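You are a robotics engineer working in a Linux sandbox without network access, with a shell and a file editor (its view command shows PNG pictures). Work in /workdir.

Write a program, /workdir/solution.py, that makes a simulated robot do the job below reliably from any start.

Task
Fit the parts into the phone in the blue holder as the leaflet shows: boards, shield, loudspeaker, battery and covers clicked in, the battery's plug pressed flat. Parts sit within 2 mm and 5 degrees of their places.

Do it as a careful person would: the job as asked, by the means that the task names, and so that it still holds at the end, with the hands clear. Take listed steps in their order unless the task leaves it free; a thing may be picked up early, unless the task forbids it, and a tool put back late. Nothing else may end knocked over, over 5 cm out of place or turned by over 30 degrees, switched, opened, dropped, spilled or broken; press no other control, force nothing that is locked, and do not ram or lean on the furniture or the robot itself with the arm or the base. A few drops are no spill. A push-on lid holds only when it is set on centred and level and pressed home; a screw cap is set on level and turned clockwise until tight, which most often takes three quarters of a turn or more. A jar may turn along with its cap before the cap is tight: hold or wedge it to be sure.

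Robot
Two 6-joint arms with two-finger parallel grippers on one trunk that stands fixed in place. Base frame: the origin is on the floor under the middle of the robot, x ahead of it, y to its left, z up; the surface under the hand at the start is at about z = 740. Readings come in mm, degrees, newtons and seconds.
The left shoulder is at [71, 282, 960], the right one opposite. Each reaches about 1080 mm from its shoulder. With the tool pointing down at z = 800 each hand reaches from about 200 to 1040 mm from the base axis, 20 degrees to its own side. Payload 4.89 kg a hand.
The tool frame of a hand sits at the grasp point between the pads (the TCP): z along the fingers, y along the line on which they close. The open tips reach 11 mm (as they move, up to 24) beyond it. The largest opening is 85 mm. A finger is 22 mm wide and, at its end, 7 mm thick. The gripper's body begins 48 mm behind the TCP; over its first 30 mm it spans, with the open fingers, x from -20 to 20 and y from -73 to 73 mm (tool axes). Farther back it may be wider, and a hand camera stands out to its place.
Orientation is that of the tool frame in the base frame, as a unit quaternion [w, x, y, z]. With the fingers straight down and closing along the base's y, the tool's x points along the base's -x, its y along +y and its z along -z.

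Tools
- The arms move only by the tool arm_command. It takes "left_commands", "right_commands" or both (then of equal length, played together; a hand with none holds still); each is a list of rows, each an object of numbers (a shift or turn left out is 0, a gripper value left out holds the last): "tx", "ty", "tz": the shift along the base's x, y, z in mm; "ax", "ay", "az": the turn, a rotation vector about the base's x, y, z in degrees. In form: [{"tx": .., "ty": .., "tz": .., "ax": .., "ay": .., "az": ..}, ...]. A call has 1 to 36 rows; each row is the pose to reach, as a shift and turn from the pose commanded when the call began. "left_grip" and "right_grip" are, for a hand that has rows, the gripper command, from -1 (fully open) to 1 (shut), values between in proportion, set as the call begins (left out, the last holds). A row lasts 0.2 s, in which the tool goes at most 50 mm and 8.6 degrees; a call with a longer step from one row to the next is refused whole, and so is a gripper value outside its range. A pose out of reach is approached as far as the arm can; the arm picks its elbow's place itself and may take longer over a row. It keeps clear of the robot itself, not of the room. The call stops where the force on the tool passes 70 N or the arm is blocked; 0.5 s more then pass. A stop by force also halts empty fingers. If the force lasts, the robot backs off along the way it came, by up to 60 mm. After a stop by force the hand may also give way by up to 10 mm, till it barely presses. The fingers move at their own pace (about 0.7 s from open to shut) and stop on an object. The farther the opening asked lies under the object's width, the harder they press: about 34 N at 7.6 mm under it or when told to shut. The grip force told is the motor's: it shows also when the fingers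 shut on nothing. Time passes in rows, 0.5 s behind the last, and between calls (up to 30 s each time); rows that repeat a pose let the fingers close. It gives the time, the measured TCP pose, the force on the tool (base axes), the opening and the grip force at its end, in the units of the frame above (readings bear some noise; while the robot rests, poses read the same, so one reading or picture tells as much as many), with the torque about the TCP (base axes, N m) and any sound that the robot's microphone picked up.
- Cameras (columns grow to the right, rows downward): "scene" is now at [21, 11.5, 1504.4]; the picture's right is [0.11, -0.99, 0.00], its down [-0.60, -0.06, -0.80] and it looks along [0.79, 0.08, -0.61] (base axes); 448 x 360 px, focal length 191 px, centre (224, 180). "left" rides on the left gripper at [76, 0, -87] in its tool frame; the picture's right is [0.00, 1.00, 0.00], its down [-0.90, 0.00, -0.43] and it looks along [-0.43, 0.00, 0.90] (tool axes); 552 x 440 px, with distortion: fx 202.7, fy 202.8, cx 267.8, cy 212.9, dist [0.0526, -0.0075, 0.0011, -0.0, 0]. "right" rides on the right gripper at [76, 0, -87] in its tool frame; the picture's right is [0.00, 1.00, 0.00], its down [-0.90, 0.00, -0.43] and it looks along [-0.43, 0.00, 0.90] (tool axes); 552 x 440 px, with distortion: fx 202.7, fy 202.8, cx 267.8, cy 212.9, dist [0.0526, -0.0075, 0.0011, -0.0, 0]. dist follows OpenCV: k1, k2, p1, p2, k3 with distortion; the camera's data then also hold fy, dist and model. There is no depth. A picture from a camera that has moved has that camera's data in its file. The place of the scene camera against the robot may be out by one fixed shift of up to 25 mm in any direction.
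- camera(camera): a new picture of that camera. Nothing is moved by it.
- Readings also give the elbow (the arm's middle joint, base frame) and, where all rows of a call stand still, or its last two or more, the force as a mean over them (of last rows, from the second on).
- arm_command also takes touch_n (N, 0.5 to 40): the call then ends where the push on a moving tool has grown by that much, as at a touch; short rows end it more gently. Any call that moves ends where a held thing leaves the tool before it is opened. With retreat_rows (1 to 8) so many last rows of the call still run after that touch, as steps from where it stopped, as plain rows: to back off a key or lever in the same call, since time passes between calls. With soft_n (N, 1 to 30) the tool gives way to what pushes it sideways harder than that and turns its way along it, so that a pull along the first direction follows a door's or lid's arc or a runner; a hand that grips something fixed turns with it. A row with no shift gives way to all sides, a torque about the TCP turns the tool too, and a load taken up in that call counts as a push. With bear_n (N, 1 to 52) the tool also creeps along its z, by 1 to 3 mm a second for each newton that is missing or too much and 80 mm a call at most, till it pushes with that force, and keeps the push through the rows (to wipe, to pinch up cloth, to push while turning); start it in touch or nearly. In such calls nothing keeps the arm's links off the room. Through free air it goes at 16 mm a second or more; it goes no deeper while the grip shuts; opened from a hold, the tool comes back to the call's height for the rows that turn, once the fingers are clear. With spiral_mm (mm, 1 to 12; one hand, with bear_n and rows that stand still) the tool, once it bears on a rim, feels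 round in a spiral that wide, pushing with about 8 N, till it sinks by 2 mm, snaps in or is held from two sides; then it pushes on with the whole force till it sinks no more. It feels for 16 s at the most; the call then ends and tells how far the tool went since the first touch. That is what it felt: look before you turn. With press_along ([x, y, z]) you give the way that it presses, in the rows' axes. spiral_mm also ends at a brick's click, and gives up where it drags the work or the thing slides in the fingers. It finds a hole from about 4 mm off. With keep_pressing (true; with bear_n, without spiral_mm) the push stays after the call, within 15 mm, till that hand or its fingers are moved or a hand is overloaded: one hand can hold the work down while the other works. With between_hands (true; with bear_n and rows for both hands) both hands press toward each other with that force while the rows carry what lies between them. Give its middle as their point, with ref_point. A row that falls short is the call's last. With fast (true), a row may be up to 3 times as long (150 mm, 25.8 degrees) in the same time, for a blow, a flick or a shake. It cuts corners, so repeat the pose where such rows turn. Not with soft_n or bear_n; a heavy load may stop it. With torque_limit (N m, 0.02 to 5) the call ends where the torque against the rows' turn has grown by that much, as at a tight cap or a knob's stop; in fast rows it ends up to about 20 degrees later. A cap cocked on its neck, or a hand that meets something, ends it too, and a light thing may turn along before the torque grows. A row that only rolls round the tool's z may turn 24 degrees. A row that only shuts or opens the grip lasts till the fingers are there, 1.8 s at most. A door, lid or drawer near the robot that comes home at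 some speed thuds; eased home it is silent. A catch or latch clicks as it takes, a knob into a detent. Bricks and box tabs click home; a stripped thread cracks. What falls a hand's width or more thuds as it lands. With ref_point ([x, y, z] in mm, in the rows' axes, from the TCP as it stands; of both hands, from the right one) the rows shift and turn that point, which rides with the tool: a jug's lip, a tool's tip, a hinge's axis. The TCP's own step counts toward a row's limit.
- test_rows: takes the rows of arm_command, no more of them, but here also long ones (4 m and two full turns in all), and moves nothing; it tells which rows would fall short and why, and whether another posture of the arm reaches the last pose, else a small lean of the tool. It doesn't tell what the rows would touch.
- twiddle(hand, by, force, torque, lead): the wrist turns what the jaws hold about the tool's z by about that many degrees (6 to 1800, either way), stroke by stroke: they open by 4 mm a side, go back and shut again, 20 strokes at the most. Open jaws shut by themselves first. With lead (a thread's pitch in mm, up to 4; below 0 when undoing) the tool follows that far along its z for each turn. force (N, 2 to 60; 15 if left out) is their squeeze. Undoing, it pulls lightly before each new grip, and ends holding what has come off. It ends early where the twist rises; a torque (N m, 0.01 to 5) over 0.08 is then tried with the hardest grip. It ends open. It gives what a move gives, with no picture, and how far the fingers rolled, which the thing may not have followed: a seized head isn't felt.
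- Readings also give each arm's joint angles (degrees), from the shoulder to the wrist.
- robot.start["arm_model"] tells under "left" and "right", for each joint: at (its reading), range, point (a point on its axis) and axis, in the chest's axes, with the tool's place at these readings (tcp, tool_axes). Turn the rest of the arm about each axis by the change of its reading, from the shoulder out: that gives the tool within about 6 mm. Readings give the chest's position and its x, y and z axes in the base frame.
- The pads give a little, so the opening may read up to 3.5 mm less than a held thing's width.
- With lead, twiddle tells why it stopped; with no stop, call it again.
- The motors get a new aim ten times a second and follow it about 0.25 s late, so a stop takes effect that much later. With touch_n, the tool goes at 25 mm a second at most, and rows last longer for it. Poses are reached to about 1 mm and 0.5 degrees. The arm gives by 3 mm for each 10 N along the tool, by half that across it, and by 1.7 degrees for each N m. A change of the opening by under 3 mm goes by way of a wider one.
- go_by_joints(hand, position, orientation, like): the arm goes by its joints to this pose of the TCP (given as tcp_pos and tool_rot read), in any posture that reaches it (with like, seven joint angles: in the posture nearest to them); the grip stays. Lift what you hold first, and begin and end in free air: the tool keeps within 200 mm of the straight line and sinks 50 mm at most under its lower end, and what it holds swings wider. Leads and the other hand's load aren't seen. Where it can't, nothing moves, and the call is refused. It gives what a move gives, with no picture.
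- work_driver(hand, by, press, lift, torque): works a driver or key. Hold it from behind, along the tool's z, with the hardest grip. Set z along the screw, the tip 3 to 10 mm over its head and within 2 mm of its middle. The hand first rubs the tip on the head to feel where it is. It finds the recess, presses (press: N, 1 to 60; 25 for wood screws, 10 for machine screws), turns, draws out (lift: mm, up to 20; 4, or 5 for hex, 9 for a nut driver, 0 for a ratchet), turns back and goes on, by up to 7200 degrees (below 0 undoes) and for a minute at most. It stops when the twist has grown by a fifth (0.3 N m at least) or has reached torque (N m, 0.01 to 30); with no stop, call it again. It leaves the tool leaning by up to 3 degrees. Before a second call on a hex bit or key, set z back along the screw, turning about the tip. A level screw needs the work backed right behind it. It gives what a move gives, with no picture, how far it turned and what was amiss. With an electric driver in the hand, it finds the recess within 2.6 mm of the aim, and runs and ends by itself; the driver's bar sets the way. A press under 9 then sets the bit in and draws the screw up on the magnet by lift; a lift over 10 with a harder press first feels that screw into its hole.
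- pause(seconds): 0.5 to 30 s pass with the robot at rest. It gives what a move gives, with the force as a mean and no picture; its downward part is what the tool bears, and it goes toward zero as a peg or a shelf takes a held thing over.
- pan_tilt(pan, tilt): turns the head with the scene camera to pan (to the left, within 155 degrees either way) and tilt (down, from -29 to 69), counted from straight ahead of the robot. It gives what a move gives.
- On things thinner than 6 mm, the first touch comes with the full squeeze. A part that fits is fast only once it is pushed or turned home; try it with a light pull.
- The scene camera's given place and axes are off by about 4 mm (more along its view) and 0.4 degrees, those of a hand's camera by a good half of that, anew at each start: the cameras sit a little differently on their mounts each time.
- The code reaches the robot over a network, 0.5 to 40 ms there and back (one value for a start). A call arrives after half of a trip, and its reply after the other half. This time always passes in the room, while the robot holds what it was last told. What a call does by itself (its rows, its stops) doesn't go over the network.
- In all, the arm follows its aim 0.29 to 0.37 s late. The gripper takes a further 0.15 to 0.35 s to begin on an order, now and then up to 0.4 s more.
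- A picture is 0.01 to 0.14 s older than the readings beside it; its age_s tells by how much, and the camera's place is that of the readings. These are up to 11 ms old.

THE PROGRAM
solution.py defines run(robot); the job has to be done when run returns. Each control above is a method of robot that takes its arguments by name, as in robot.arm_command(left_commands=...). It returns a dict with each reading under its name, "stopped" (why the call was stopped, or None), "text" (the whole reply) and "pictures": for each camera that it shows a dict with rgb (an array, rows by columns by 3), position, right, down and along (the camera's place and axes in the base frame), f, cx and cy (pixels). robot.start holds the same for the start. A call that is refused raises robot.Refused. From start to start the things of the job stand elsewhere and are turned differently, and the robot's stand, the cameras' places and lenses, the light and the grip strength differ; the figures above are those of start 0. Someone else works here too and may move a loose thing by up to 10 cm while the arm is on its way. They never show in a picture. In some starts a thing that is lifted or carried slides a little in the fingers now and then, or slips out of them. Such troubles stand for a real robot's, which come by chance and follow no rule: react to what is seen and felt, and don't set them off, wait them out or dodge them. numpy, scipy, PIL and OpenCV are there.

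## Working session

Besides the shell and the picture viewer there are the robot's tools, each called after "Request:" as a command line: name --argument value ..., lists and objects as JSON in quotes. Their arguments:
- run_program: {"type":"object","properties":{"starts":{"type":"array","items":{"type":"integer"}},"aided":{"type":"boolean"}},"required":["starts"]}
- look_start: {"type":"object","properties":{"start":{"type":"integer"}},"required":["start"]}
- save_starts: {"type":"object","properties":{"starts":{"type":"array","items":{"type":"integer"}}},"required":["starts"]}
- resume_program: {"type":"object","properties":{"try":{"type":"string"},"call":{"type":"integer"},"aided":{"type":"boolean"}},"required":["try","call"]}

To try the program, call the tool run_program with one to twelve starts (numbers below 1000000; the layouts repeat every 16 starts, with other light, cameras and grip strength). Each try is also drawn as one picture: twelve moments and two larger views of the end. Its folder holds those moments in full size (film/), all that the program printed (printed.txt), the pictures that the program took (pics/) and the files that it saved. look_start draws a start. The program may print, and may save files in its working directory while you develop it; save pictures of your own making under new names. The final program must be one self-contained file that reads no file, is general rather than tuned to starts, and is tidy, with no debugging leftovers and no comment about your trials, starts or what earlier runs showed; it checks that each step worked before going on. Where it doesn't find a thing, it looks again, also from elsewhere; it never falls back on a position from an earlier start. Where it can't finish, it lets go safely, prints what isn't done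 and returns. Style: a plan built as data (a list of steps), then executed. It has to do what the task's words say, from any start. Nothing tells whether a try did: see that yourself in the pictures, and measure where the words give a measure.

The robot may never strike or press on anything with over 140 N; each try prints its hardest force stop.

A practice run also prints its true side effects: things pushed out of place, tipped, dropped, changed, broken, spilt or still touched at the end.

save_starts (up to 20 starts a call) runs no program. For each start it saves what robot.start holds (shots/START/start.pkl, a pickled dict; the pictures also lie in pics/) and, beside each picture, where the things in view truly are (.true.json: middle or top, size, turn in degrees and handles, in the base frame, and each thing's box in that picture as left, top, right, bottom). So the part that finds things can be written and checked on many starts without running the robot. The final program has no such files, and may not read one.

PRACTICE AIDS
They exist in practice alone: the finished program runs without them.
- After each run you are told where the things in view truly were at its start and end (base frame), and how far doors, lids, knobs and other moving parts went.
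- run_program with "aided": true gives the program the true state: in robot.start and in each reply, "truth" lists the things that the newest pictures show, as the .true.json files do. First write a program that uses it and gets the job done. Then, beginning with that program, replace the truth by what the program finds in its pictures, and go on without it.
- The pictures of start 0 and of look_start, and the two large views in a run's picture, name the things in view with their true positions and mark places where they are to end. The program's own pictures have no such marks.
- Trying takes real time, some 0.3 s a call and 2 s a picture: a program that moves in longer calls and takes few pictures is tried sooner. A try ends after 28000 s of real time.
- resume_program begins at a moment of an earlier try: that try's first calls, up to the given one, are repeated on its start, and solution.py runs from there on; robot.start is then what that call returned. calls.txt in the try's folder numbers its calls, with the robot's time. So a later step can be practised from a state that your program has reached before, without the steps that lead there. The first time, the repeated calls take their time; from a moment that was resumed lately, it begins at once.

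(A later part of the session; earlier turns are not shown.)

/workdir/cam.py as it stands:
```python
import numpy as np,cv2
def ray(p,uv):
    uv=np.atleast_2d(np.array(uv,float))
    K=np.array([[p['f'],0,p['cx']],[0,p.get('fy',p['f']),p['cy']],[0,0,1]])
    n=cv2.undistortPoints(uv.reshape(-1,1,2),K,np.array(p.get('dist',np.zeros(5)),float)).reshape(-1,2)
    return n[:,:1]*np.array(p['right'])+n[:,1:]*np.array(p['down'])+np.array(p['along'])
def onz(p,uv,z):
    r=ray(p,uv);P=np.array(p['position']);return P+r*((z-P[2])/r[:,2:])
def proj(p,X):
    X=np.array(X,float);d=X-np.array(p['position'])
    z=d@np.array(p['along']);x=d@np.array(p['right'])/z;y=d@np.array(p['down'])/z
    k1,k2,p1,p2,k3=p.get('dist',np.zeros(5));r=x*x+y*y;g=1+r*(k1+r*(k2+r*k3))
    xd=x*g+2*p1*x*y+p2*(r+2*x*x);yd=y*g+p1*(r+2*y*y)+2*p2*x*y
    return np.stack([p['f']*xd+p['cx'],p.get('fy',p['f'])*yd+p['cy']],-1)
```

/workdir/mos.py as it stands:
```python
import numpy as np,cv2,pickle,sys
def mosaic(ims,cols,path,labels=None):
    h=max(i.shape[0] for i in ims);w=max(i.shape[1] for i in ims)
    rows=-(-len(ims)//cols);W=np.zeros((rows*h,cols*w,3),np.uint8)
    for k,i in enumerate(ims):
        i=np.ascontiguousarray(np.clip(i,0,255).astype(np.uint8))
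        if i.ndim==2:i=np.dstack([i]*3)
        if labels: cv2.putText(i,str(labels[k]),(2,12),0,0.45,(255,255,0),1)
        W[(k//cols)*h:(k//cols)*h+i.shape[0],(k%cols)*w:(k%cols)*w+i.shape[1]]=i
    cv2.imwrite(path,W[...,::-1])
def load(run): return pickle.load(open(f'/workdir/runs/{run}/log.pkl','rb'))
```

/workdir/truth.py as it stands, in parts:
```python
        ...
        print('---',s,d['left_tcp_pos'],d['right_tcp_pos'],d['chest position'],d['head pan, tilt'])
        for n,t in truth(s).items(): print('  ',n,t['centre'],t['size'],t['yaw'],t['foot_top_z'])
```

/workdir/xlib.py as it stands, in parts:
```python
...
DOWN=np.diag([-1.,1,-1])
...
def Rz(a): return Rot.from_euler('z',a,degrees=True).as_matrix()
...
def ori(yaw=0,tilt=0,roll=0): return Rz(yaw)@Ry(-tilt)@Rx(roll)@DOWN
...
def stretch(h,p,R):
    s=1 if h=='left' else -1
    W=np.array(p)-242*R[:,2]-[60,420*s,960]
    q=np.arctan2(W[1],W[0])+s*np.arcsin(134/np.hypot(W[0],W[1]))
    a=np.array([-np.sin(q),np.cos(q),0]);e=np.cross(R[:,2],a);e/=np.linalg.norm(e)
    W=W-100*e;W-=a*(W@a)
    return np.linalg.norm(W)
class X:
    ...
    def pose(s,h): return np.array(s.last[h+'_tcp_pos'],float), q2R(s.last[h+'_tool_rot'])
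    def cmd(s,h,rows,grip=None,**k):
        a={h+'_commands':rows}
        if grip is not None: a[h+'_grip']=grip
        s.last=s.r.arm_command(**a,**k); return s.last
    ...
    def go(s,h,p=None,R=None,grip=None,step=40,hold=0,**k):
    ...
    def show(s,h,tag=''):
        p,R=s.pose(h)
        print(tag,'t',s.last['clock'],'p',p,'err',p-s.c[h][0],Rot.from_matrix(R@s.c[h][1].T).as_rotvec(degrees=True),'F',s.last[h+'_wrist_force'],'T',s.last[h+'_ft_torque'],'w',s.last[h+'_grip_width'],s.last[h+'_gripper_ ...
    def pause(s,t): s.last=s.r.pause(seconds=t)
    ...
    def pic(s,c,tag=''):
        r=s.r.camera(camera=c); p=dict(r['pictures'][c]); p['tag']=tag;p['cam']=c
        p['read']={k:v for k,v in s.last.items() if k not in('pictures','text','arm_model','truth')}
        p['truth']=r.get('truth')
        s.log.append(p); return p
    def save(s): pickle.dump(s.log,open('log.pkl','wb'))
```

Request:
run_program --starts '[13]' --aided true

```text
start 13: the program ran to its end; ended at 127 s after 92 calls; force stops 0; side effects: none; picture: runs/005_start13/film.png
truly, at the start (base frame, mm): main camera middle [619.0, 261.0, 755.0], turned -103.0 degrees; wide camera middle [696.0, 301.0, 755.0], turned -117.0 degrees; front camera middle [601.0, 206.0, 754.0], turned -105.0 degrees; earpiece middle [639.0, 320.0, 754.0], turned -114.0 degrees; vibration motor middle [729.0, 171.0, 754.0], turned -109.0 degrees; main board middle [678.0, 246.0, 754.0], turned -106.0 degrees; copper shield can middle [658.0, 187.0, 752.0], turned -113.0 degrees; charging board middle [752.0, -237.0, 754.0], turned -83.0 degrees; loudspeaker box middle [750.0, -182.0, 754.0], turned -94.0 degrees; yellow-edged phone battery middle [651.0, -223.0, 754.0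], turned -86.0 degrees; main board cover middle [754.0, 247.0, 752.0], turned -112.0 degrees; white antenna cover middle [754.0, -295.0, 752.0], turned -84.0 degrees; steel heater tube middle [695.0, 405.0, 789.0], turned -90.0 degrees; knurled ring nut middle [620.0, 415.0, 747.0], turned -90.0 degrees; new heater middle [755.0, 405.0, 782.0], turned -90.0 degrees; burnt heater middle [815.0, 405.0, 782.0], turned -90.0 degrees
truly, at the end (base frame, mm): main camera middle [619.0, 261.0, 755.0], turned -103.0 degrees; wide camera middle [696.0, 301.0, 755.0], turned -117.0 degrees; front camera middle [601.0, 206.0, 754.0], turned -105.0 degrees; earpiece middle [639.0, 320.0, 754.0], turned -114.0 degrees; vibration motor middle [729.0, 171.0, 754.0], turned -109.0 degrees; main board middle [678.0, 246.0, 754.0], turned -106.0 degrees; copper shield can middle [658.0, 187.0, 752.0], turned -113.0 degrees; charging board middle [752.0, -237.0, 754.0], turned -83.0 degrees; yellow-edged phone battery middle [651.0, -223.0, 754.0], turned -86.0 degrees; main board cover middle [754.0, 247.0, 752.0], turned -112.0 degrees; white antenna cover middle [754.0, -295.0, 752.0], turned -84.0 degrees; small parts board middle [688.0, 238.0, 746.0], turned -109.0 degrees; steel heater tube middle [695.0, 405.0, 789.0], turned -90.0 degrees; new heater middle [755.0, 405.0, 782.0], turned -90.0 degrees; heater stand middle [755.0, 405.0, 753.0], turned -90.0 degrees; burnt heater middle [815.0, 405.0, 782.0], turned -90.0 degrees
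truly, parts that move: battery ribbon plug turns from 0 (shut) to 70 (open) degrees: 45 at the start, 45 to 45 on the way, 45 at the end
-0.12 -0.32 -0.2 ] [-0.11 -0.04 -0.08] F [-0.2, 0.4, -0.1] T [0.01, 0.0, 0.0] w 85.4 0.2
90 0 t 44.8 p [765.4 -10.9 783.9] err [ 0.4 -0.9 -1.1] [0.24 0.08 0.  ] F [0.0, 0.1, 0.1] T [0.02, -0.01, 0.0] w 85.4 0.0
135 5 t 50.0 p [731.7 -22.4 790.2] err [-1.48  0.78  0.2 ] [-0.05  0.11 -0.32] F [-0.3, -0.1, -0.1] T [0.01, -0.03, -0.01] w 85.4 0.1
  stopped: None ['left hand out of reach, approached as far as the arm can: row 4 (row 4: joint 6 at its end (1 is at the shoulder); short by 16.0 mm and 8.0 degrees)']
  stopped: None ['left hand out of reach, approached as far as the arm can: row 1 (row 1: joint 6 at its end (1 is at the shoulder); short by 22.0 mm and 1.0 degrees)']
170 10 t 52.5 p [725.5  12.4 788.9] err [0. 0. 0.] [ -1.72  -1.81 -15.86] F [0.0, -0.9, -0.3] T [0.02, 0.02, 0.01] w 85.4 0.1
90 20 t 58.7 p [766.2  -9.2 801.7] err [1.2 0.8 1.7] [ -1.75   4.51 -15.3 ] F [-0.1, 0.1, -0.7] T [0.01, 0.01, -0.01] w 85.4 0.0
0 20 t 65.1 p [808.7 -54.3 802.4] err [-1.3  0.7  2.4] [  4.32   1.98 -15.24] F [0.3, 0.0, 0.2] T [0.0, 0.0, 0.02] w 85.4 0.1
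0 0 t 70.0 p [809.3 -53.4 850.9] err [-0.7  1.6  0.9] [ -1.27   1.61 -15.76] F [-0.4, 0.2, -0.2] T [-0.03, -0.02, -0.04] w 85.4 0.1
0 0 t 77.6 p [694.8 240.1 787.2] err [-0.2  0.1  2.2] [ -1.27   1.84 -15.76] F [-1.0, 0.3, 0.9] T [-0.01, 0.02, 0.0] w 85.4 0.1
-45 0 t 83.5 p [682.5 210.2 791.5] err [0.68 2.02 1.5 ] [  0.45   2.3  -15.92] F [-0.3, 0.5, -0.2] T [-0.03, 0.0, -0.01] w 85.4 0.1
-90 0 t 88.5 p [651.1 196.9 787.3] err [1.1 1.9 2.3] [  2.03   1.22 -15.94] F [0.0, -0.9, -0.2] T [0.02, 0.03, 0.02] w 85.4 0.0
45 0 t 95.8 p [681.4 274.  792.9] err [-0.42  2.18  2.9 ] [ -1.97   0.55 -16.15] F [-0.6, 0.2, 0.7] T [0.0, 0.0, -0.03] w 85.4 0.0
90 0 t 100.8 p [650.9 286.8 787.8] err [0.9 1.8 2.8] [ -1.71  -1.22 -15.85] F [0.3, 0.6, 0.8] T [-0.01, -0.01, -0.04] w 85.4 0.1
135 5 t 105.8 p [618.2 271.8 791.2] err [ 0.02 -0.02  1.2 ] [ -1.66  -1.25 -16.24] F [0.2, 0.8, 0.2] T [-0.03, 0.0, 0.0] w 85.4 0.0
170 10 t 110.7 p [606.5 247.8 790.3] err [ 0.82 -0.01  0.3 ] [ -1.95  -1.67 -15.95] F [0.3, 0.2, 0.0] T [-0.02, 0.01, 0.0] w 85.4 0.1
90 20 t 116.7 p [651.4 285.7 802.9] err [1.4 0.7 2.9] [ -1.91   4.22 -15.52] F [-0.2, 0.7, -0.2] T [0.02, 0.03, 0.0] w 85.4 0.1
0 20 t 122.9 p [694.3 240.2 801.4] err [-0.7  0.2  1.4] [  4.     1.98 -15.41] F [-0.3, -0.1, 0.2] T [0.01, -0.02, -0.04] w 85.4 0.0
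0 0 t 127.4 p [694.2 239.5 850.8] err [-0.8 -0.5  0.8] [ -1.03   1.95 -15.87] F [0.5, 0.1, 1.5] T [0.01, 0.01, -0.02] w 85.4 0.0
```

```bash
cd /workdir; head -17 runs/005_start13/printed.txt; cat >> cam.py <<'E'
def ortho(p,c,yaw,z,xr,yr,res):
    """plan view: picture right = local x, picture up = local y"""
    xs=np.arange(xr[0],xr[1],res)+res/2; ys=np.arange(yr[1],yr[0],-res)-res/2
    X,Y=np.meshgrid(xs,ys);a=np.radians(yaw)
    W=np.stack([c[0]+X*np.cos(a)-Y*np.sin(a),c[1]+X*np.sin(a)+Y*np.cos(a),np.full_like(X,z)],-1)
    uv=proj(p,W).astype(np.float32)
    return cv2.remap(p['rgb'],uv[...,0],uv[...,1],cv2.INTER_CUBIC)
E
python3 -c "
from mos import *
from cam import *
L=load('005_start13');print([(i,p['tag']) for i,p in enumerate(L)])
u=np.array([122,-403.6,0])/421.6; n=np.array([u[1],-u[0],0])*np.cos(0.506)+np.array([0,0,np.sin(0.506)]); v=np.cross(n,u);o=np.array([864,76,742.])
def lf(p,a0,a1,b0,b1,r=0.25):
    A,B=np.meshgrid(np.arange(a0,a1,r),np.arange(b1,b0,-r));uv=proj(p,o+A[...,None]*u+B[...,None]*v).astype(np.float32)
    return cv2.remap(p['rgb'],uv[...,0],uv[...,1],cv2.INTER_CUBIC)
l=[p for p in L if p['tag']=='leaf']
top=np.hstack([lf(l[0],0,130,175,270),lf(l[1],130,420,175,270)])
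bot=np.hstack([lf(l[-3 if len(l)>4 else -2],0,130,0,175),lf(l[-1],130,420,0,175)])
cv2.imwrite('pics/a.png',np.vstack([top,bot])[...,::-1])
"
```

```text
 t 6.1 p [ 902.   -99.6 1045. ] err [ 0.53  1.17 -0.26] [0.15 0.41 0.17] F [0.3, 0.1, 0.2] T [0.0, 0.01, -0.02] w 85.4 0.1
 t 7.1 p [ 901.9  -99.4 1045.4] err [0.43 1.37 0.14] [0.18 0.16 0.17] F [0.2, -0.5, 0.1] T [-0.01, 0.01, 0.0] w 85.4 0.0
 t 8.1 p [ 901.9  -99.4 1045.3] err [0.43 1.37 0.04] [0.18 0.16 0.17] F [-0.1, -0.4, 0.0] T [0.04, -0.01, 0.0] w 85.4 0.1
 t 9.2 p [ 901.9  -99.4 1045.3] err [0.43 1.37 0.04] [0.18 0.16 0.17] F [0.1, -0.5, -0.3] T [0.02, 0.02, 0.0] w 85.4 0.1
 t 10.2 p [ 901.9  -99.4 1045.3] err [0.43 1.37 0.04] [0.18 0.16 0.17] F [-0.2, -0.6, 0.3] T [0.01, 0.02, -0.01] w 85.4 0.1
 t 12.4 p [ 989.9   20.1 1011.9] err [ 0.07  0.13 -1.44] [0.18 0.16 0.17] F [0.1, -0.4, -0.2] T [-0.02, 0.0, 0.04] w 85.4 0.0
skip 190 230
skip 280 230
 t 14.6 p [949.5   8.6 933.5] err [ 1.43  1.26 -1.11] [ 0.04  0.04 -0.03] F [0.3, -0.1, -1.2] T [-0.02, 0.03, 0.0] w 85.4 0.0
skip 190 140
skip 280 140
0 0 t 21.7 p [809.5 -55.9 785.8] err [-0.5 -0.9  0.8] [0. 0. 0.] F [-0.2, 0.2, -0.6] T [0.0, -0.02, 0.04] w 85.4 0.1
-45 0 t 26.9 p [794.8 -86.3 789.8] err [-2.02  0.52 -0.2 ] [-0.11  0.04 -0.03] F [0.2, 0.2, 0.1] T [0.0, -0.03, -0.01] w 85.4 0.1
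-90 0 t 32.1 p [ 763.7 -100.8  785.9] err [-1.3 -0.8  0.9] [0.   0.   0.08] F [-0.8, 0.6, 0.1] T [-0.04, 0.04, -0.01] w 85.4 0.1
45 0 t 39.6 p [796.7 -23.5 789.8] err [-0.12 -0.32 -0.2 ] [-0.11 -0.04 -0.08] F [-0.2, 0.4, -0.1] T [0.01, 0.0, 0.0] w 85.4 0.2
90 0 t 44.8 p [765.4 -10.9 783.9] err [ 0.4 -0.9 -1.1] [0.24 0.08 0.  ] F [0.0, 0.1, 0.1] T [0.02, -0.01, 0.0] w 85.4 0.0
135 5 t 50.0 p [731.7 -22.4 790.2] err [-1.48  0.78  0.2 ] [-0.05  0.11 -0.32] F [-0.3, -0.1, -0.1] T [0.01, -0.03, -0.01] w 85.4 0.1
[(0, 'leaf'), (1, 'leaf'), (2, 'phone'), (3, 'phone'), (4, 'phone'), (5, 'phone'), (6, 'phone'), (7, 'phone'), (8, 'phone'), (9, 'phone'), (10, 'phone'), (11, 'phone'), (12, 'phone'), (13, 'phone'), (14, 'phone'), (15, 'phone'), (16, 'phone'), (17, 'phone'), (18, 'phone'), (19, 'phone'), (20, 'phone'), (21, 'phone'), (22, 'tray'), (23, 'tray'), (24, 'tray'), (25, 'tray'), (26, 'tray'), (27, 'tray'), (28, 'tray'), (29, 'tray'), (30, 'tray'), (31, 'tray'), (32, 'tray'), (33, 'tray'), (34, 'tray'), (35, 'tray'), (36, 'tray'), (37, 'tray'), (38, 'tray'), (39, 'tray'), (40, 'tray'), (41, 'tray')]
```

View /workdir/pics/a.png

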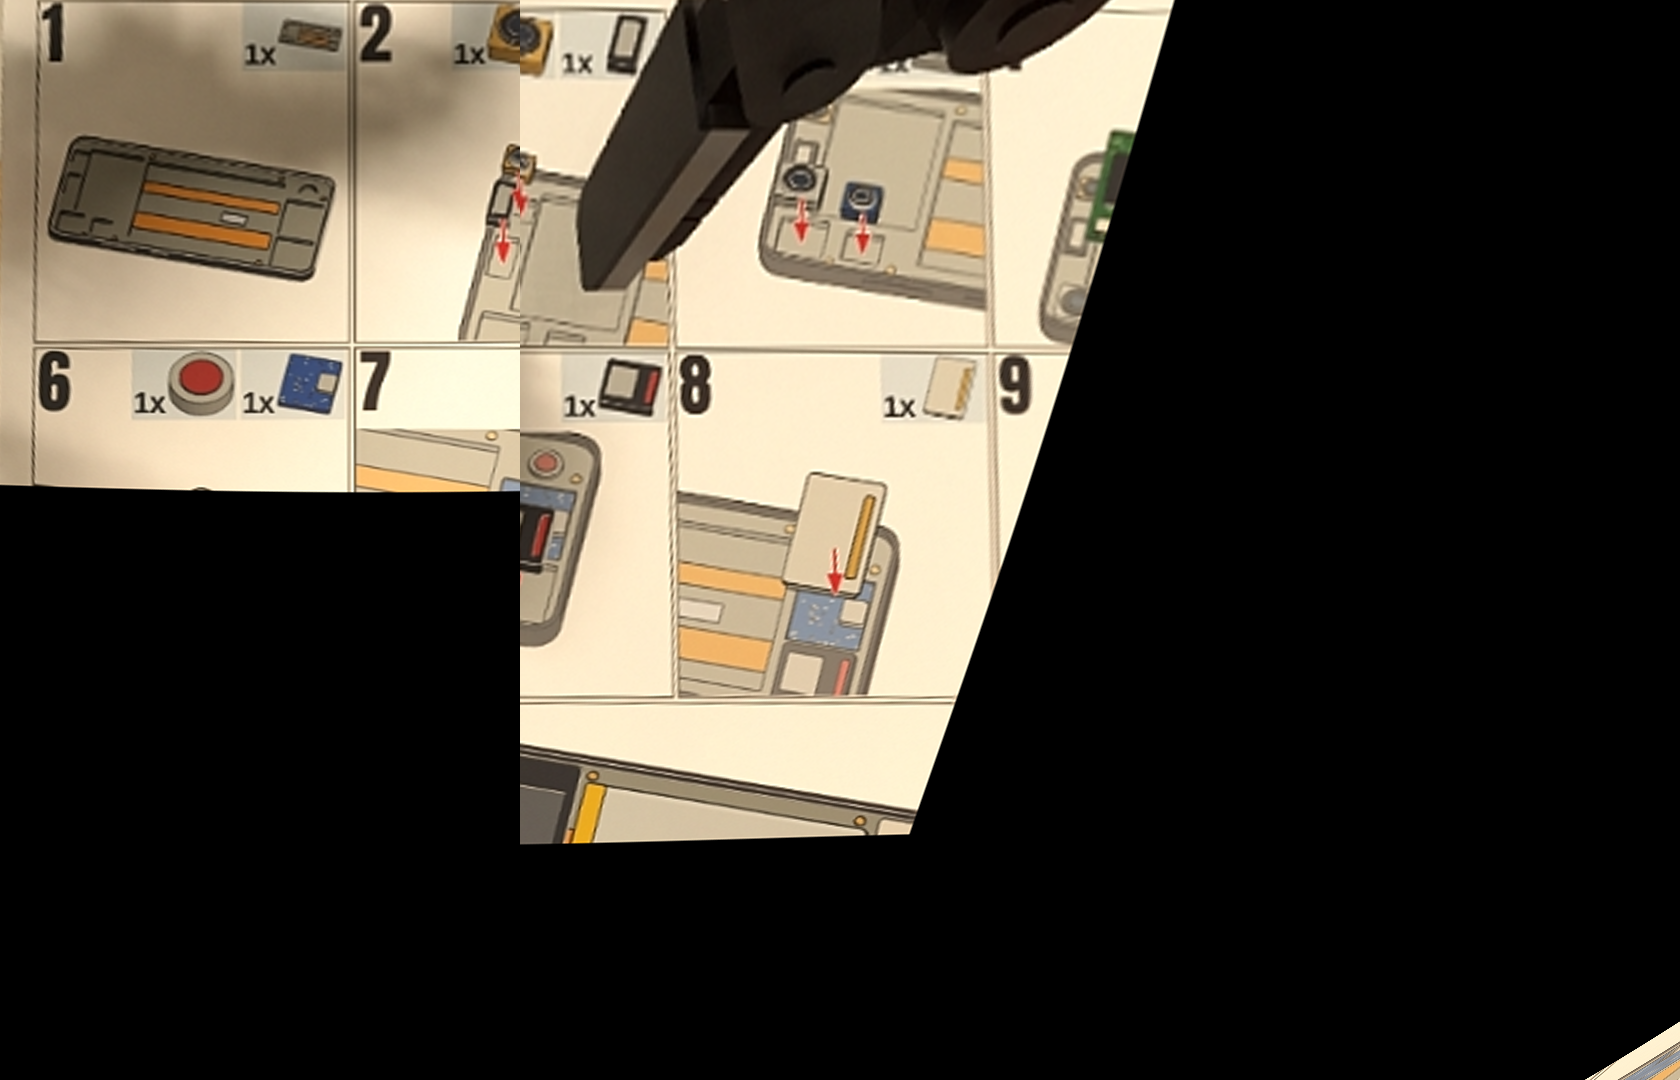

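```bash
cd /workdir; python3 -c "
from mos import *
from cam import *
L=load('003_start13')
u=np.array([122,-403.6,0])/421.6; n=np.array([u[1],-u[0],0])*np.cos(0.506)+np.array([0,0,np.sin(0.506)]); v=np.cross(n,u);o=np.array([864,76,742.])
def lf(p,a0,a1,b0,b1,r=0.28):
    A,B=np.meshgrid(np.arange(a0,a1,r),np.arange(b1,b0,-r));uv=proj(p,o+A[...,None]*u+B[...,None]*v).astype(np.float32)
    return cv2.remap(p['rgb'],uv[...,0],uv[...,1],cv2.INTER_CUBIC)
cv2.imwrite('pics/a.png',np.vstack([lf(L[2],0,420,183,275),lf(L[5],0,420,92,183),lf(L[8],0,420,0,92)])[...,::-1])
L=load('005_start13')
mosaic([ortho(L[i],(765,0),-90,756,(-100,100),(-55,55),0.14) for i in (7,10)],1,'pics/b.png')
"
```

```text
(no output)
```

View /workdir/pics/a.png

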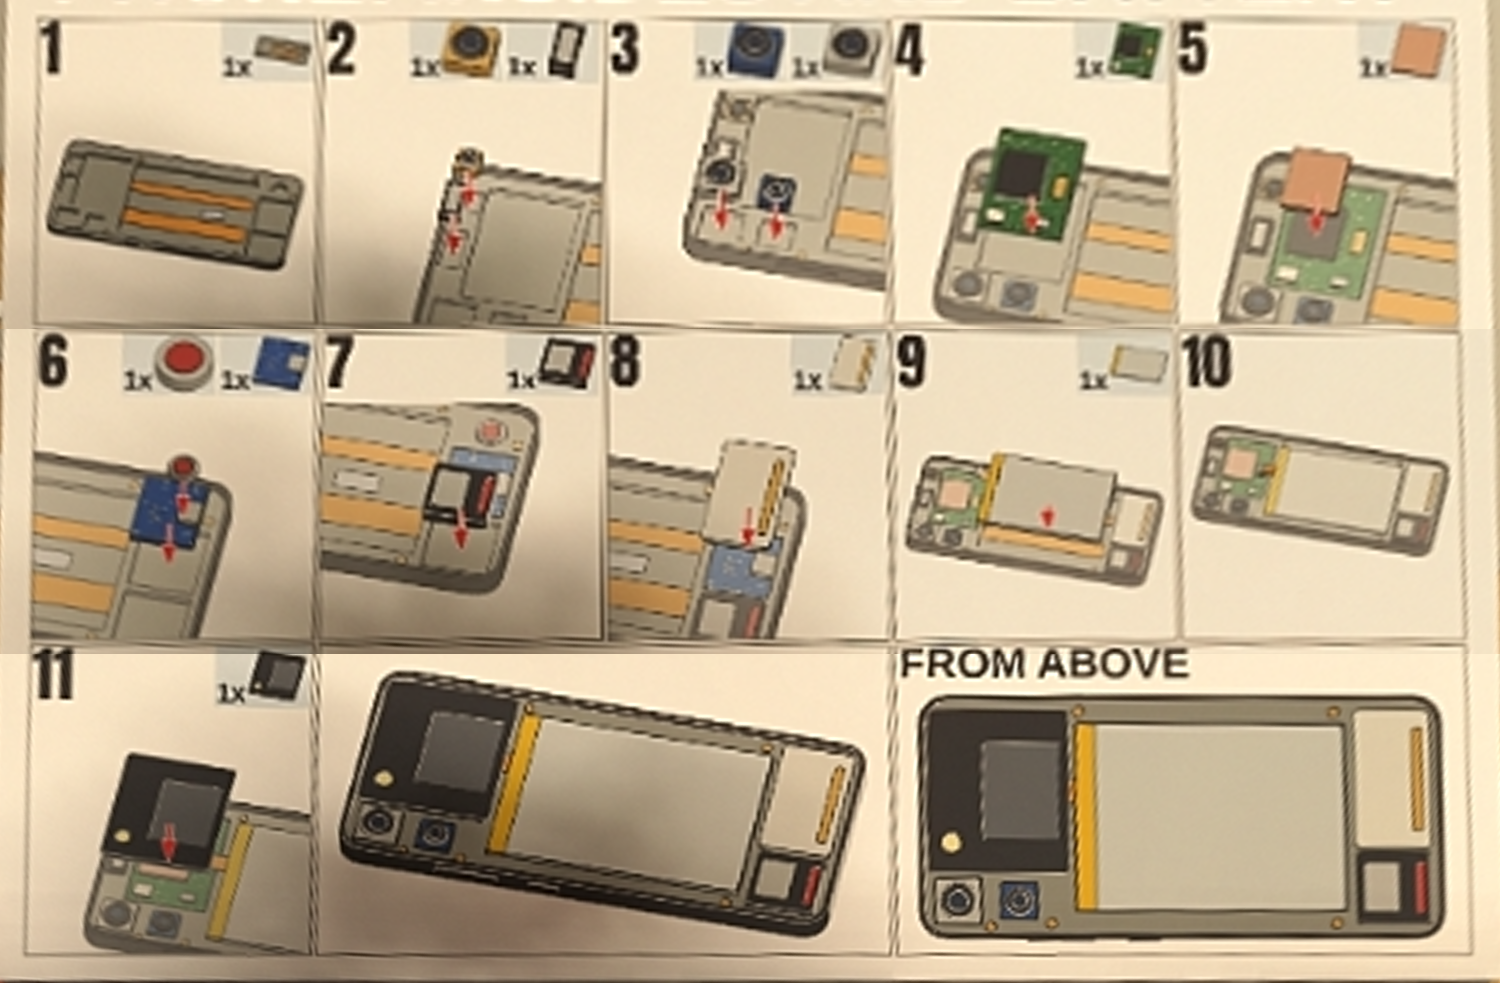

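View /workdir/pics/b.png

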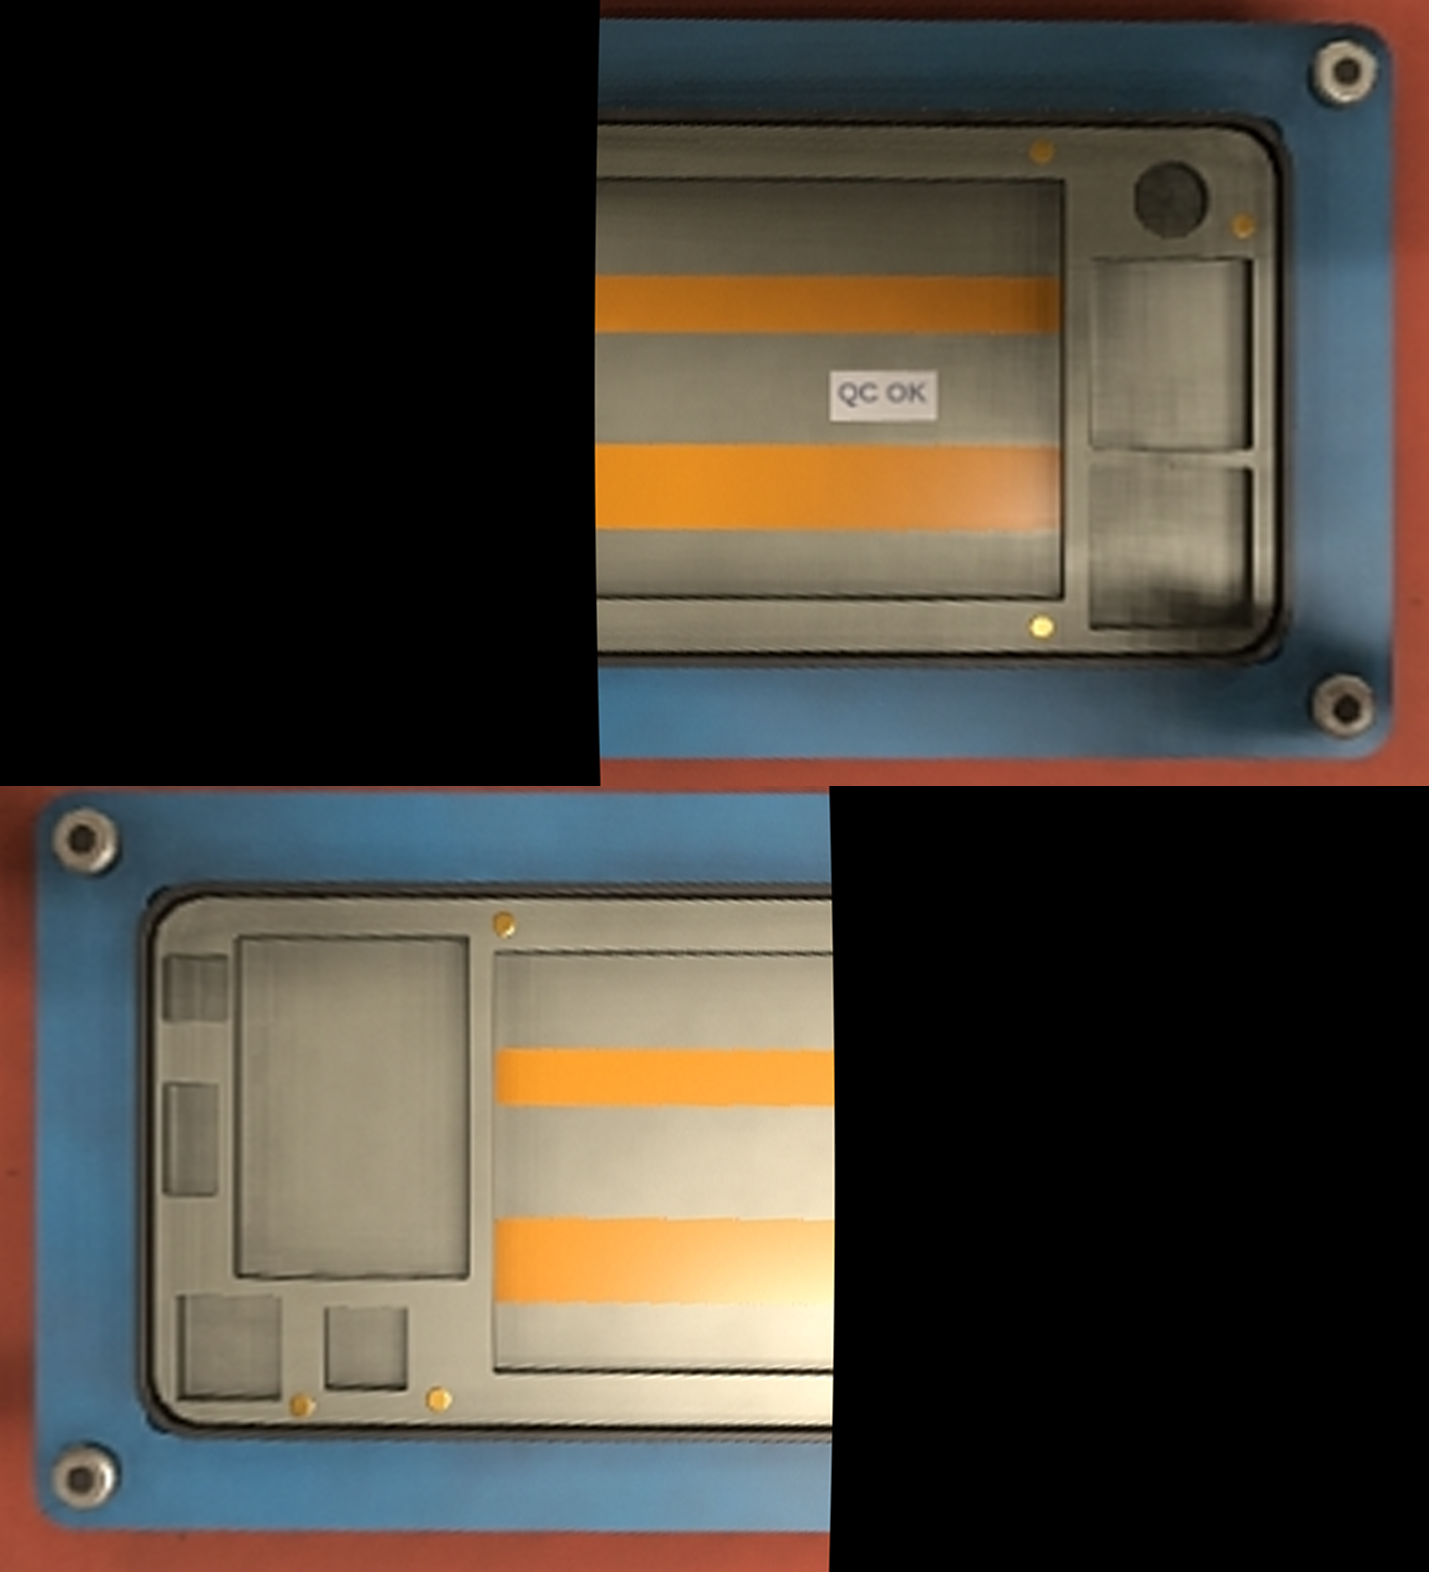

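```bash
cd /workdir; cat > t5.py <<'E'
from mos import *
from cam import *
L=load('005_start13')
T={t['name']:t for p in L for t in p['truth']}
ims=[]
for n in ['front camera','earpiece','wide camera','main camera','vibration motor','copper shield can','main board','main board cover']:
    t=T[n];c=np.array(t['centre']);r=max(t['size'])*0.62+4
    cand=[]
    for p in L[22:]:
        uv=proj(p,c);d=p['position']-c
        if 40<uv[0]<510 and 30<uv[1]<235: cand.append((np.degrees(np.arccos(d[2]/np.linalg.norm(d))),np.linalg.norm(d),p))
    cand=[k for k in cand if k[1]<190]
    cand.sort(key=lambda k:k[0])
    for k in (cand[0],cand[len(cand)//2],cand[-2]):
        p=k[2]
        im=ortho(p,c,t['yaw'],t['foot_top_z'][1],(-r,r),(-r,r),2*r/270)[:270,:270].copy()
        cv2.putText(im,f'{k[0]:.0f} w{2*r:.1f}',(2,12),0,0.45,(255,0,0),1);ims.append(im)
mosaic(ims,6,'pics/a.png')
E
python3 t5.py
```

```text
(no output)
```

View /workdir/pics/a.png

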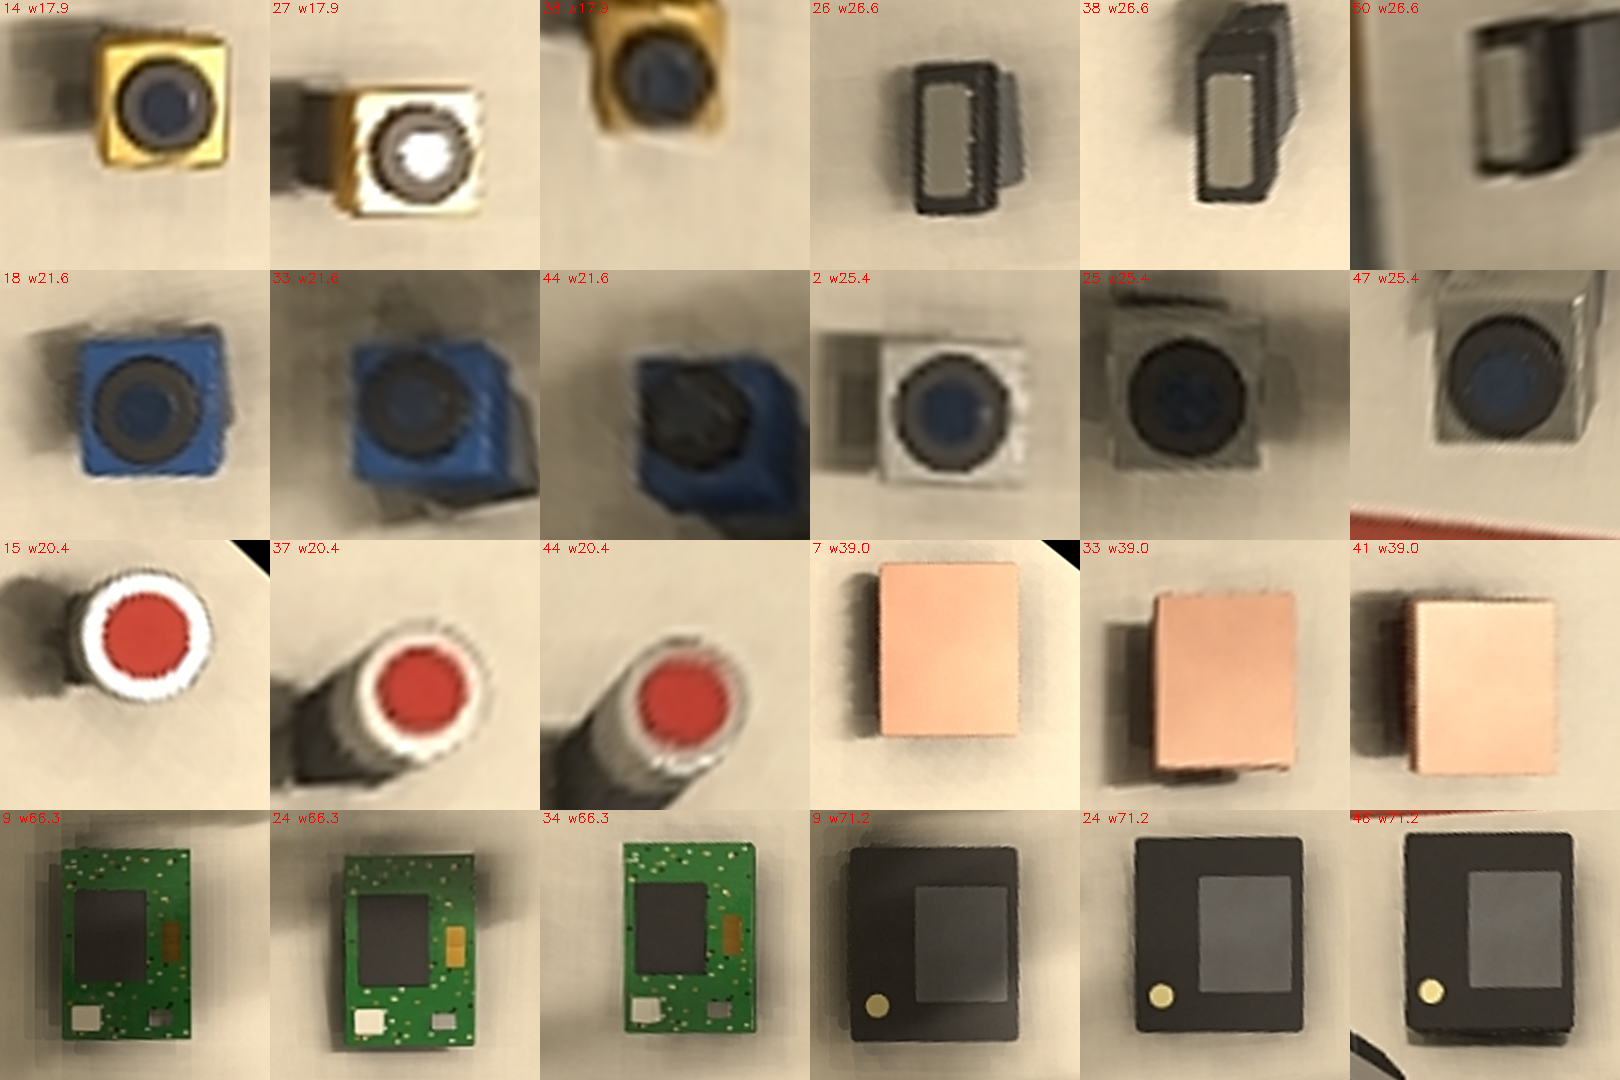

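```bash
cd /workdir; python3 -c "
from mos import *
L=load('005_start13')
mosaic([cv2.resize(L[i]['rgb'][::-1,::-1][190:440,60:500],None,fx=3.2,fy=3.2,interpolation=cv2.INTER_CUBIC) for i in (36,)],1,'pics/a.png')"
```

```text
(no output)
```

View /workdir/pics/a.png

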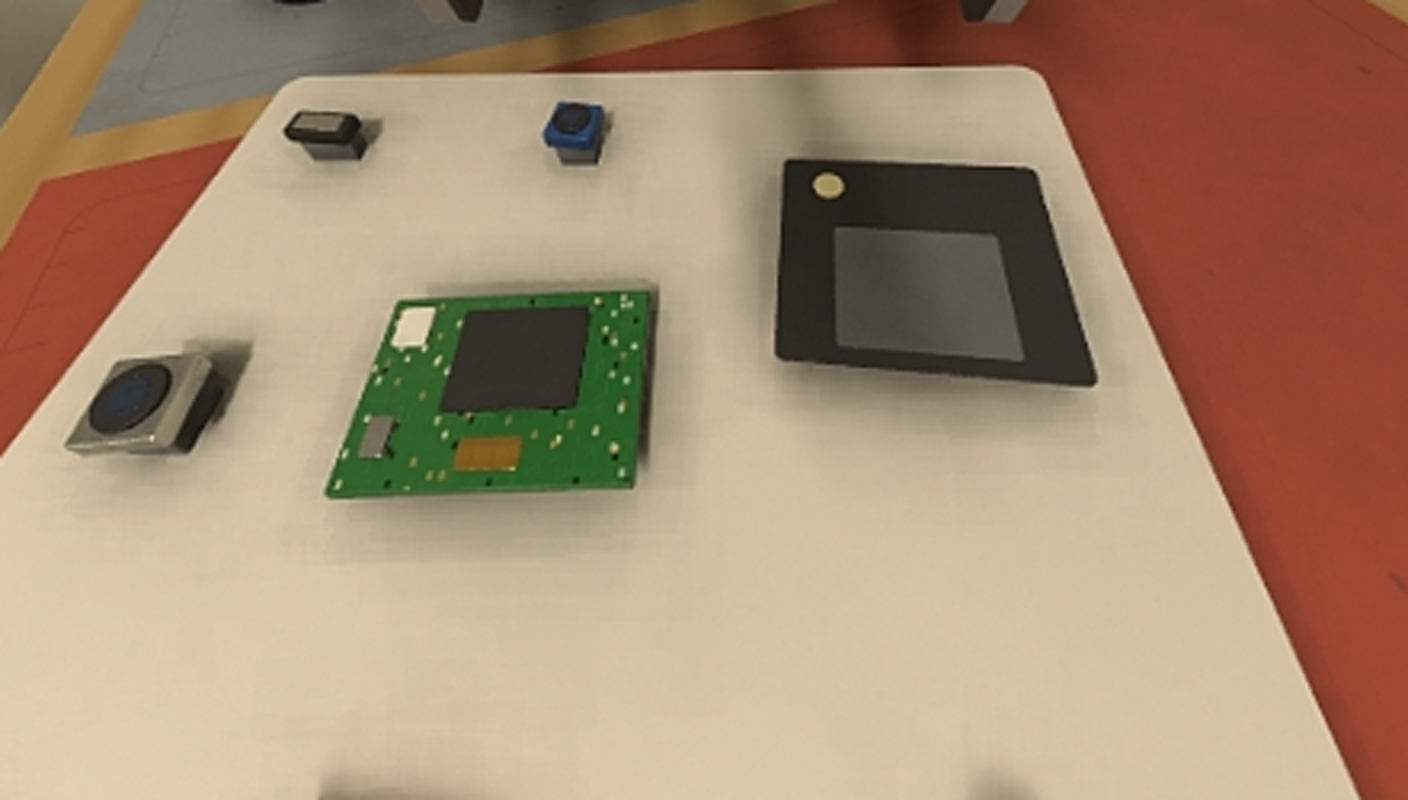

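```bash
cd /workdir; cat > e3.py <<'E'
def run(robot):
    x=X(robot);h='right'
    x.go('left',[500,400,1050])
    def views(c,tag,offs):
        for yaw,tilt,z in ((0,0,785),(45,0,790),(90,0,785),(-45,0,790),(-90,0,785),(-130,5,790),(-90,25,800),(0,30,790),(0,0,850)):
            R=ori(yaw,tilt)
            for dx,dy in offs:
                p=np.array([c[0]+dx,c[1]+dy,z])+Rz(yaw)@[45,0,0]
                if stretch(h,p,R)>810: print('skip',yaw,tilt,dy); continue
                x.go(h,p,R,hold=5); x.pic(h,tag)
    x.go(h,[780,-260,880])
    views((775,-260),'tray',[(45,0),(-45,0)])
    views((765,-50),'phone',[(0,-45),(0,30)])
    x.go(h,[660,-50,790],DOWN,hold=5)
    for g in (-1,-0.5,0,0.4,0.7,1):
        x.go(h,grip=g,hold=6);x.pic(h,'fingers');x.show(h,f'grip {g}')
    p0=np.array([660,-50,790.])
    for ax in range(3):
        out=[]
        for d in (0,0.3,0.6,0.9,1.5,3,2.7,2.4,2.1,1.5,0,-3,0):
            x.go(h,p0+np.eye(3)[ax]*d,hold=2); out.append(x.pose(h)[0]-p0)
        print('axis',ax);print(np.array(out).T)
    for g,tilt in ((1,0),(0.7,0),(0.4,0),(0,0),(-0.5,0),(-1,0),(0.7,5),(0.7,10),(0.7,20),(0.7,30),(0.7,40)):
        x.go(h,[660,-50,772],ori(0,tilt),grip=g,hold=6);
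        x.go(h,[660,-50,745],step=0.8,touch_n=3);x.show(h,f'touch {g} {tilt}')
        x.pause(1);x.show(h,'   after')
        x.cmd(h,[{'tz':3.}]*4);x.show(h,'   up3')
        x.c[h]=(x.pose(h)[0],x.c[h][1])
    x.save()
E
cat xlib.py e3.py > solution.py
```

```text
(no output)
```

Request:
run_program --starts '[18]' --aided true

```text
start 18: the program ran to its end; ended at 261 s after 170 calls; force stops 0; side effects: none; picture: runs/006_start18/film.png
truly, at the start (base frame, mm): main camera middle [669.0, 146.0, 755.0], turned -58.0 degrees; wide camera middle [695.0, 229.0, 755.0], turned -72.0 degrees; front camera middle [695.0, 95.0, 754.0], turned -60.0 degrees; earpiece middle [641.0, 202.0, 754.0], turned -69.0 degrees; vibration motor middle [809.0, 161.0, 754.0], turned -64.0 degrees; main board middle [721.0, 177.0, 754.0], turned -61.0 degrees; copper shield can middle [748.0, 121.0, 752.0], turned -68.0 degrees; charging board middle [825.0, -257.0, 754.0], turned -73.0 degrees; loudspeaker box middle [814.0, -204.0, 754.0], turned -84.0 degrees; yellow-edged phone battery middle [724.0, -261.0, 754.0], turned -76.0 degrees; main board cover middle [774.0, 232.0, 752.0], turned -67.0 degrees; white antenna cover middle [838.0, -314.0, 752.0], turned -74.0 degrees; steel heater tube middle [695.0, 355.0, 789.0], turned -90.0 degrees; new heater middle [755.0, 355.0, 782.0], turned -90.0 degrees; burnt heater middle [815.0, 355.0, 782.0], turned -90.0 degrees; knurled ring nut middle [620.0, 365.0, 747.0], turned -90.0 degrees
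truly, at the end (base frame, mm): main camera middle [669.0, 146.0, 755.0], turned -58.0 degrees; wide camera middle [695.0, 229.0, 755.0], turned -72.0 degrees; front camera middle [695.0, 95.0, 754.0], turned -60.0 degrees; earpiece middle [641.0, 202.0, 754.0], turned -69.0 degrees; vibration motor middle [809.0, 161.0, 754.0], turned -64.0 degrees; main board middle [721.0, 177.0, 754.0], turned -61.0 degrees; copper shield can middle [748.0, 121.0, 752.0], turned -68.0 degrees; charging board middle [825.0, -257.0, 754.0], turned -73.0 degrees; loudspeaker box middle [814.0, -204.0, 754.0], turned -84.0 degrees; yellow-edged phone battery middle [724.0, -261.0, 754.0], turned -76.0 degrees; main board cover middle [774.0, 232.0, 752.0], turned -67.0 degrees; white antenna cover middle [838.0, -314.0, 752.0], turned -74.0 degrees; empty phone frame middle [765.0, -50.0, 754.0], turned -90.0 degrees; battery ribbon plug middle [720.0, -213.0, 761.0], turned to 45.0 degrees (shut 0.0, open 70.0); small parts board middle [733.0, 179.0, 746.0], turned -64.0 degrees; battery parts board middle [781.0, -267.0, 746.0], turned -78.0 degrees
truly, parts that move: battery ribbon plug turns from 0 (shut) to 70 (open) degrees: 45 at the start, 45 to 45 on the way, 45 at the end
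66. ] err [0. 0. 0.] [0.22 0.13 0.13] F [0.6, 0.2, 1.9] T [-0.02, 0.0, -0.02] w 12.4 0.0
   after t 236.2 p [660.5 -50.3 766. ] err [0. 0. 0.] [0.22 0.13 0.13] F [-0.2, -0.2, -0.7] T [0.02, 0.0, 0.02] w 12.4 0.0
   up3 t 237.7 p [660.6 -50.2 769. ] err [0.1 0.1 3. ] [0.22 0.13 0.13] F [-0.6, 0.4, 0.9] T [-0.01, 0.01, 0.01] w 12.4 0.1
  stopped: stopped in row 10 (right hand): the force on the tool changed by as much as was asked; the commanded pose now lies on the row's line, as far along as the tool got ["stopped in row 10 (right hand): the force on the tool changed by as much as was asked; the commanded pose now lies on the row's line, as far along as the tool got"]
touch 0.7 20 t 242.5 p [660.1 -49.8 766.7] err [0. 0. 0.] [-0.13 -0.04  0.09] F [-1.0, -0.5, 1.5] T [0.02, -0.02, 0.01] w 12.4 0.0
   after t 244.0 p [660.2 -49.8 766.7] err [0.1 0.  0. ] [-0.13 -0.04  0.09] F [0.0, 0.5, -0.3] T [0.0, 0.02, 0.01] w 12.4 0.1
   up3 t 245.5 p [660.2 -49.8 769.7] err [0.1 0.  3. ] [-0.13 -0.04  0.09] F [-0.2, 0.0, 0.0] T [-0.03, -0.01, 0.02] w 12.4 0.0
  stopped: stopped in row 9 (right hand): the force on the tool changed by as much as was asked; the commanded pose now lies on the row's line, as far along as the tool got ["stopped in row 9 (right hand): the force on the tool changed by as much as was asked; the commanded pose now lies on the row's line, as far along as the tool got"]
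touch 0.7 30 t 250.1 p [660.  -49.9 766.5] err [0. 0. 0.] [-0.03  0.09  0.11] F [0.4, -0.2, 0.3] T [0.02, -0.05, 0.02] w 12.4 0.0
   after t 251.6 p [660.  -49.9 766.5] err [0. 0. 0.] [-0.03  0.09  0.11] F [-0.5, 1.1, -0.4] T [0.01, 0.01, -0.01] w 12.4 0.1
   up3 t 253.1 p [659.9 -49.8 768.8] err [-0.1  0.1  2.3] [-0.03  0.09  0.11] F [0.4, -0.4, 0.0] T [0.01, -0.05, 0.02] w 12.4 0.1
  stopped: stopped in row 12 (right hand): the force on the tool changed by as much as was asked; the commanded pose now lies on the row's line, as far along as the tool got ["stopped in row 12 (right hand): the force on the tool changed by as much as was asked; the commanded pose now lies on the row's line, as far along as the tool got"]
touch 0.7 40 t 258.3 p [659.8 -50.1 765.8] err [0. 0. 0.] [0.03 0.23 0.25] F [0.7, 0.2, -0.9] T [-0.01, 0.0, -0.04] w 12.4 0.0
   after t 259.8 p [659.8 -50.1 765.8] err [0. 0. 0.] [0.03 0.23 0.25] F [-0.3, 0.2, 0.6] T [0.07, -0.02, 0.0] w 12.4 0.0
   up3 t 261.3 p [660.  -49.9 768.5] err [0.2 0.2 2.7] [0.03 0.23 0.25] F [0.0, 0.8, 0.0] T [-0.02, 0.0, 0.0] w 12.4 0.1
```

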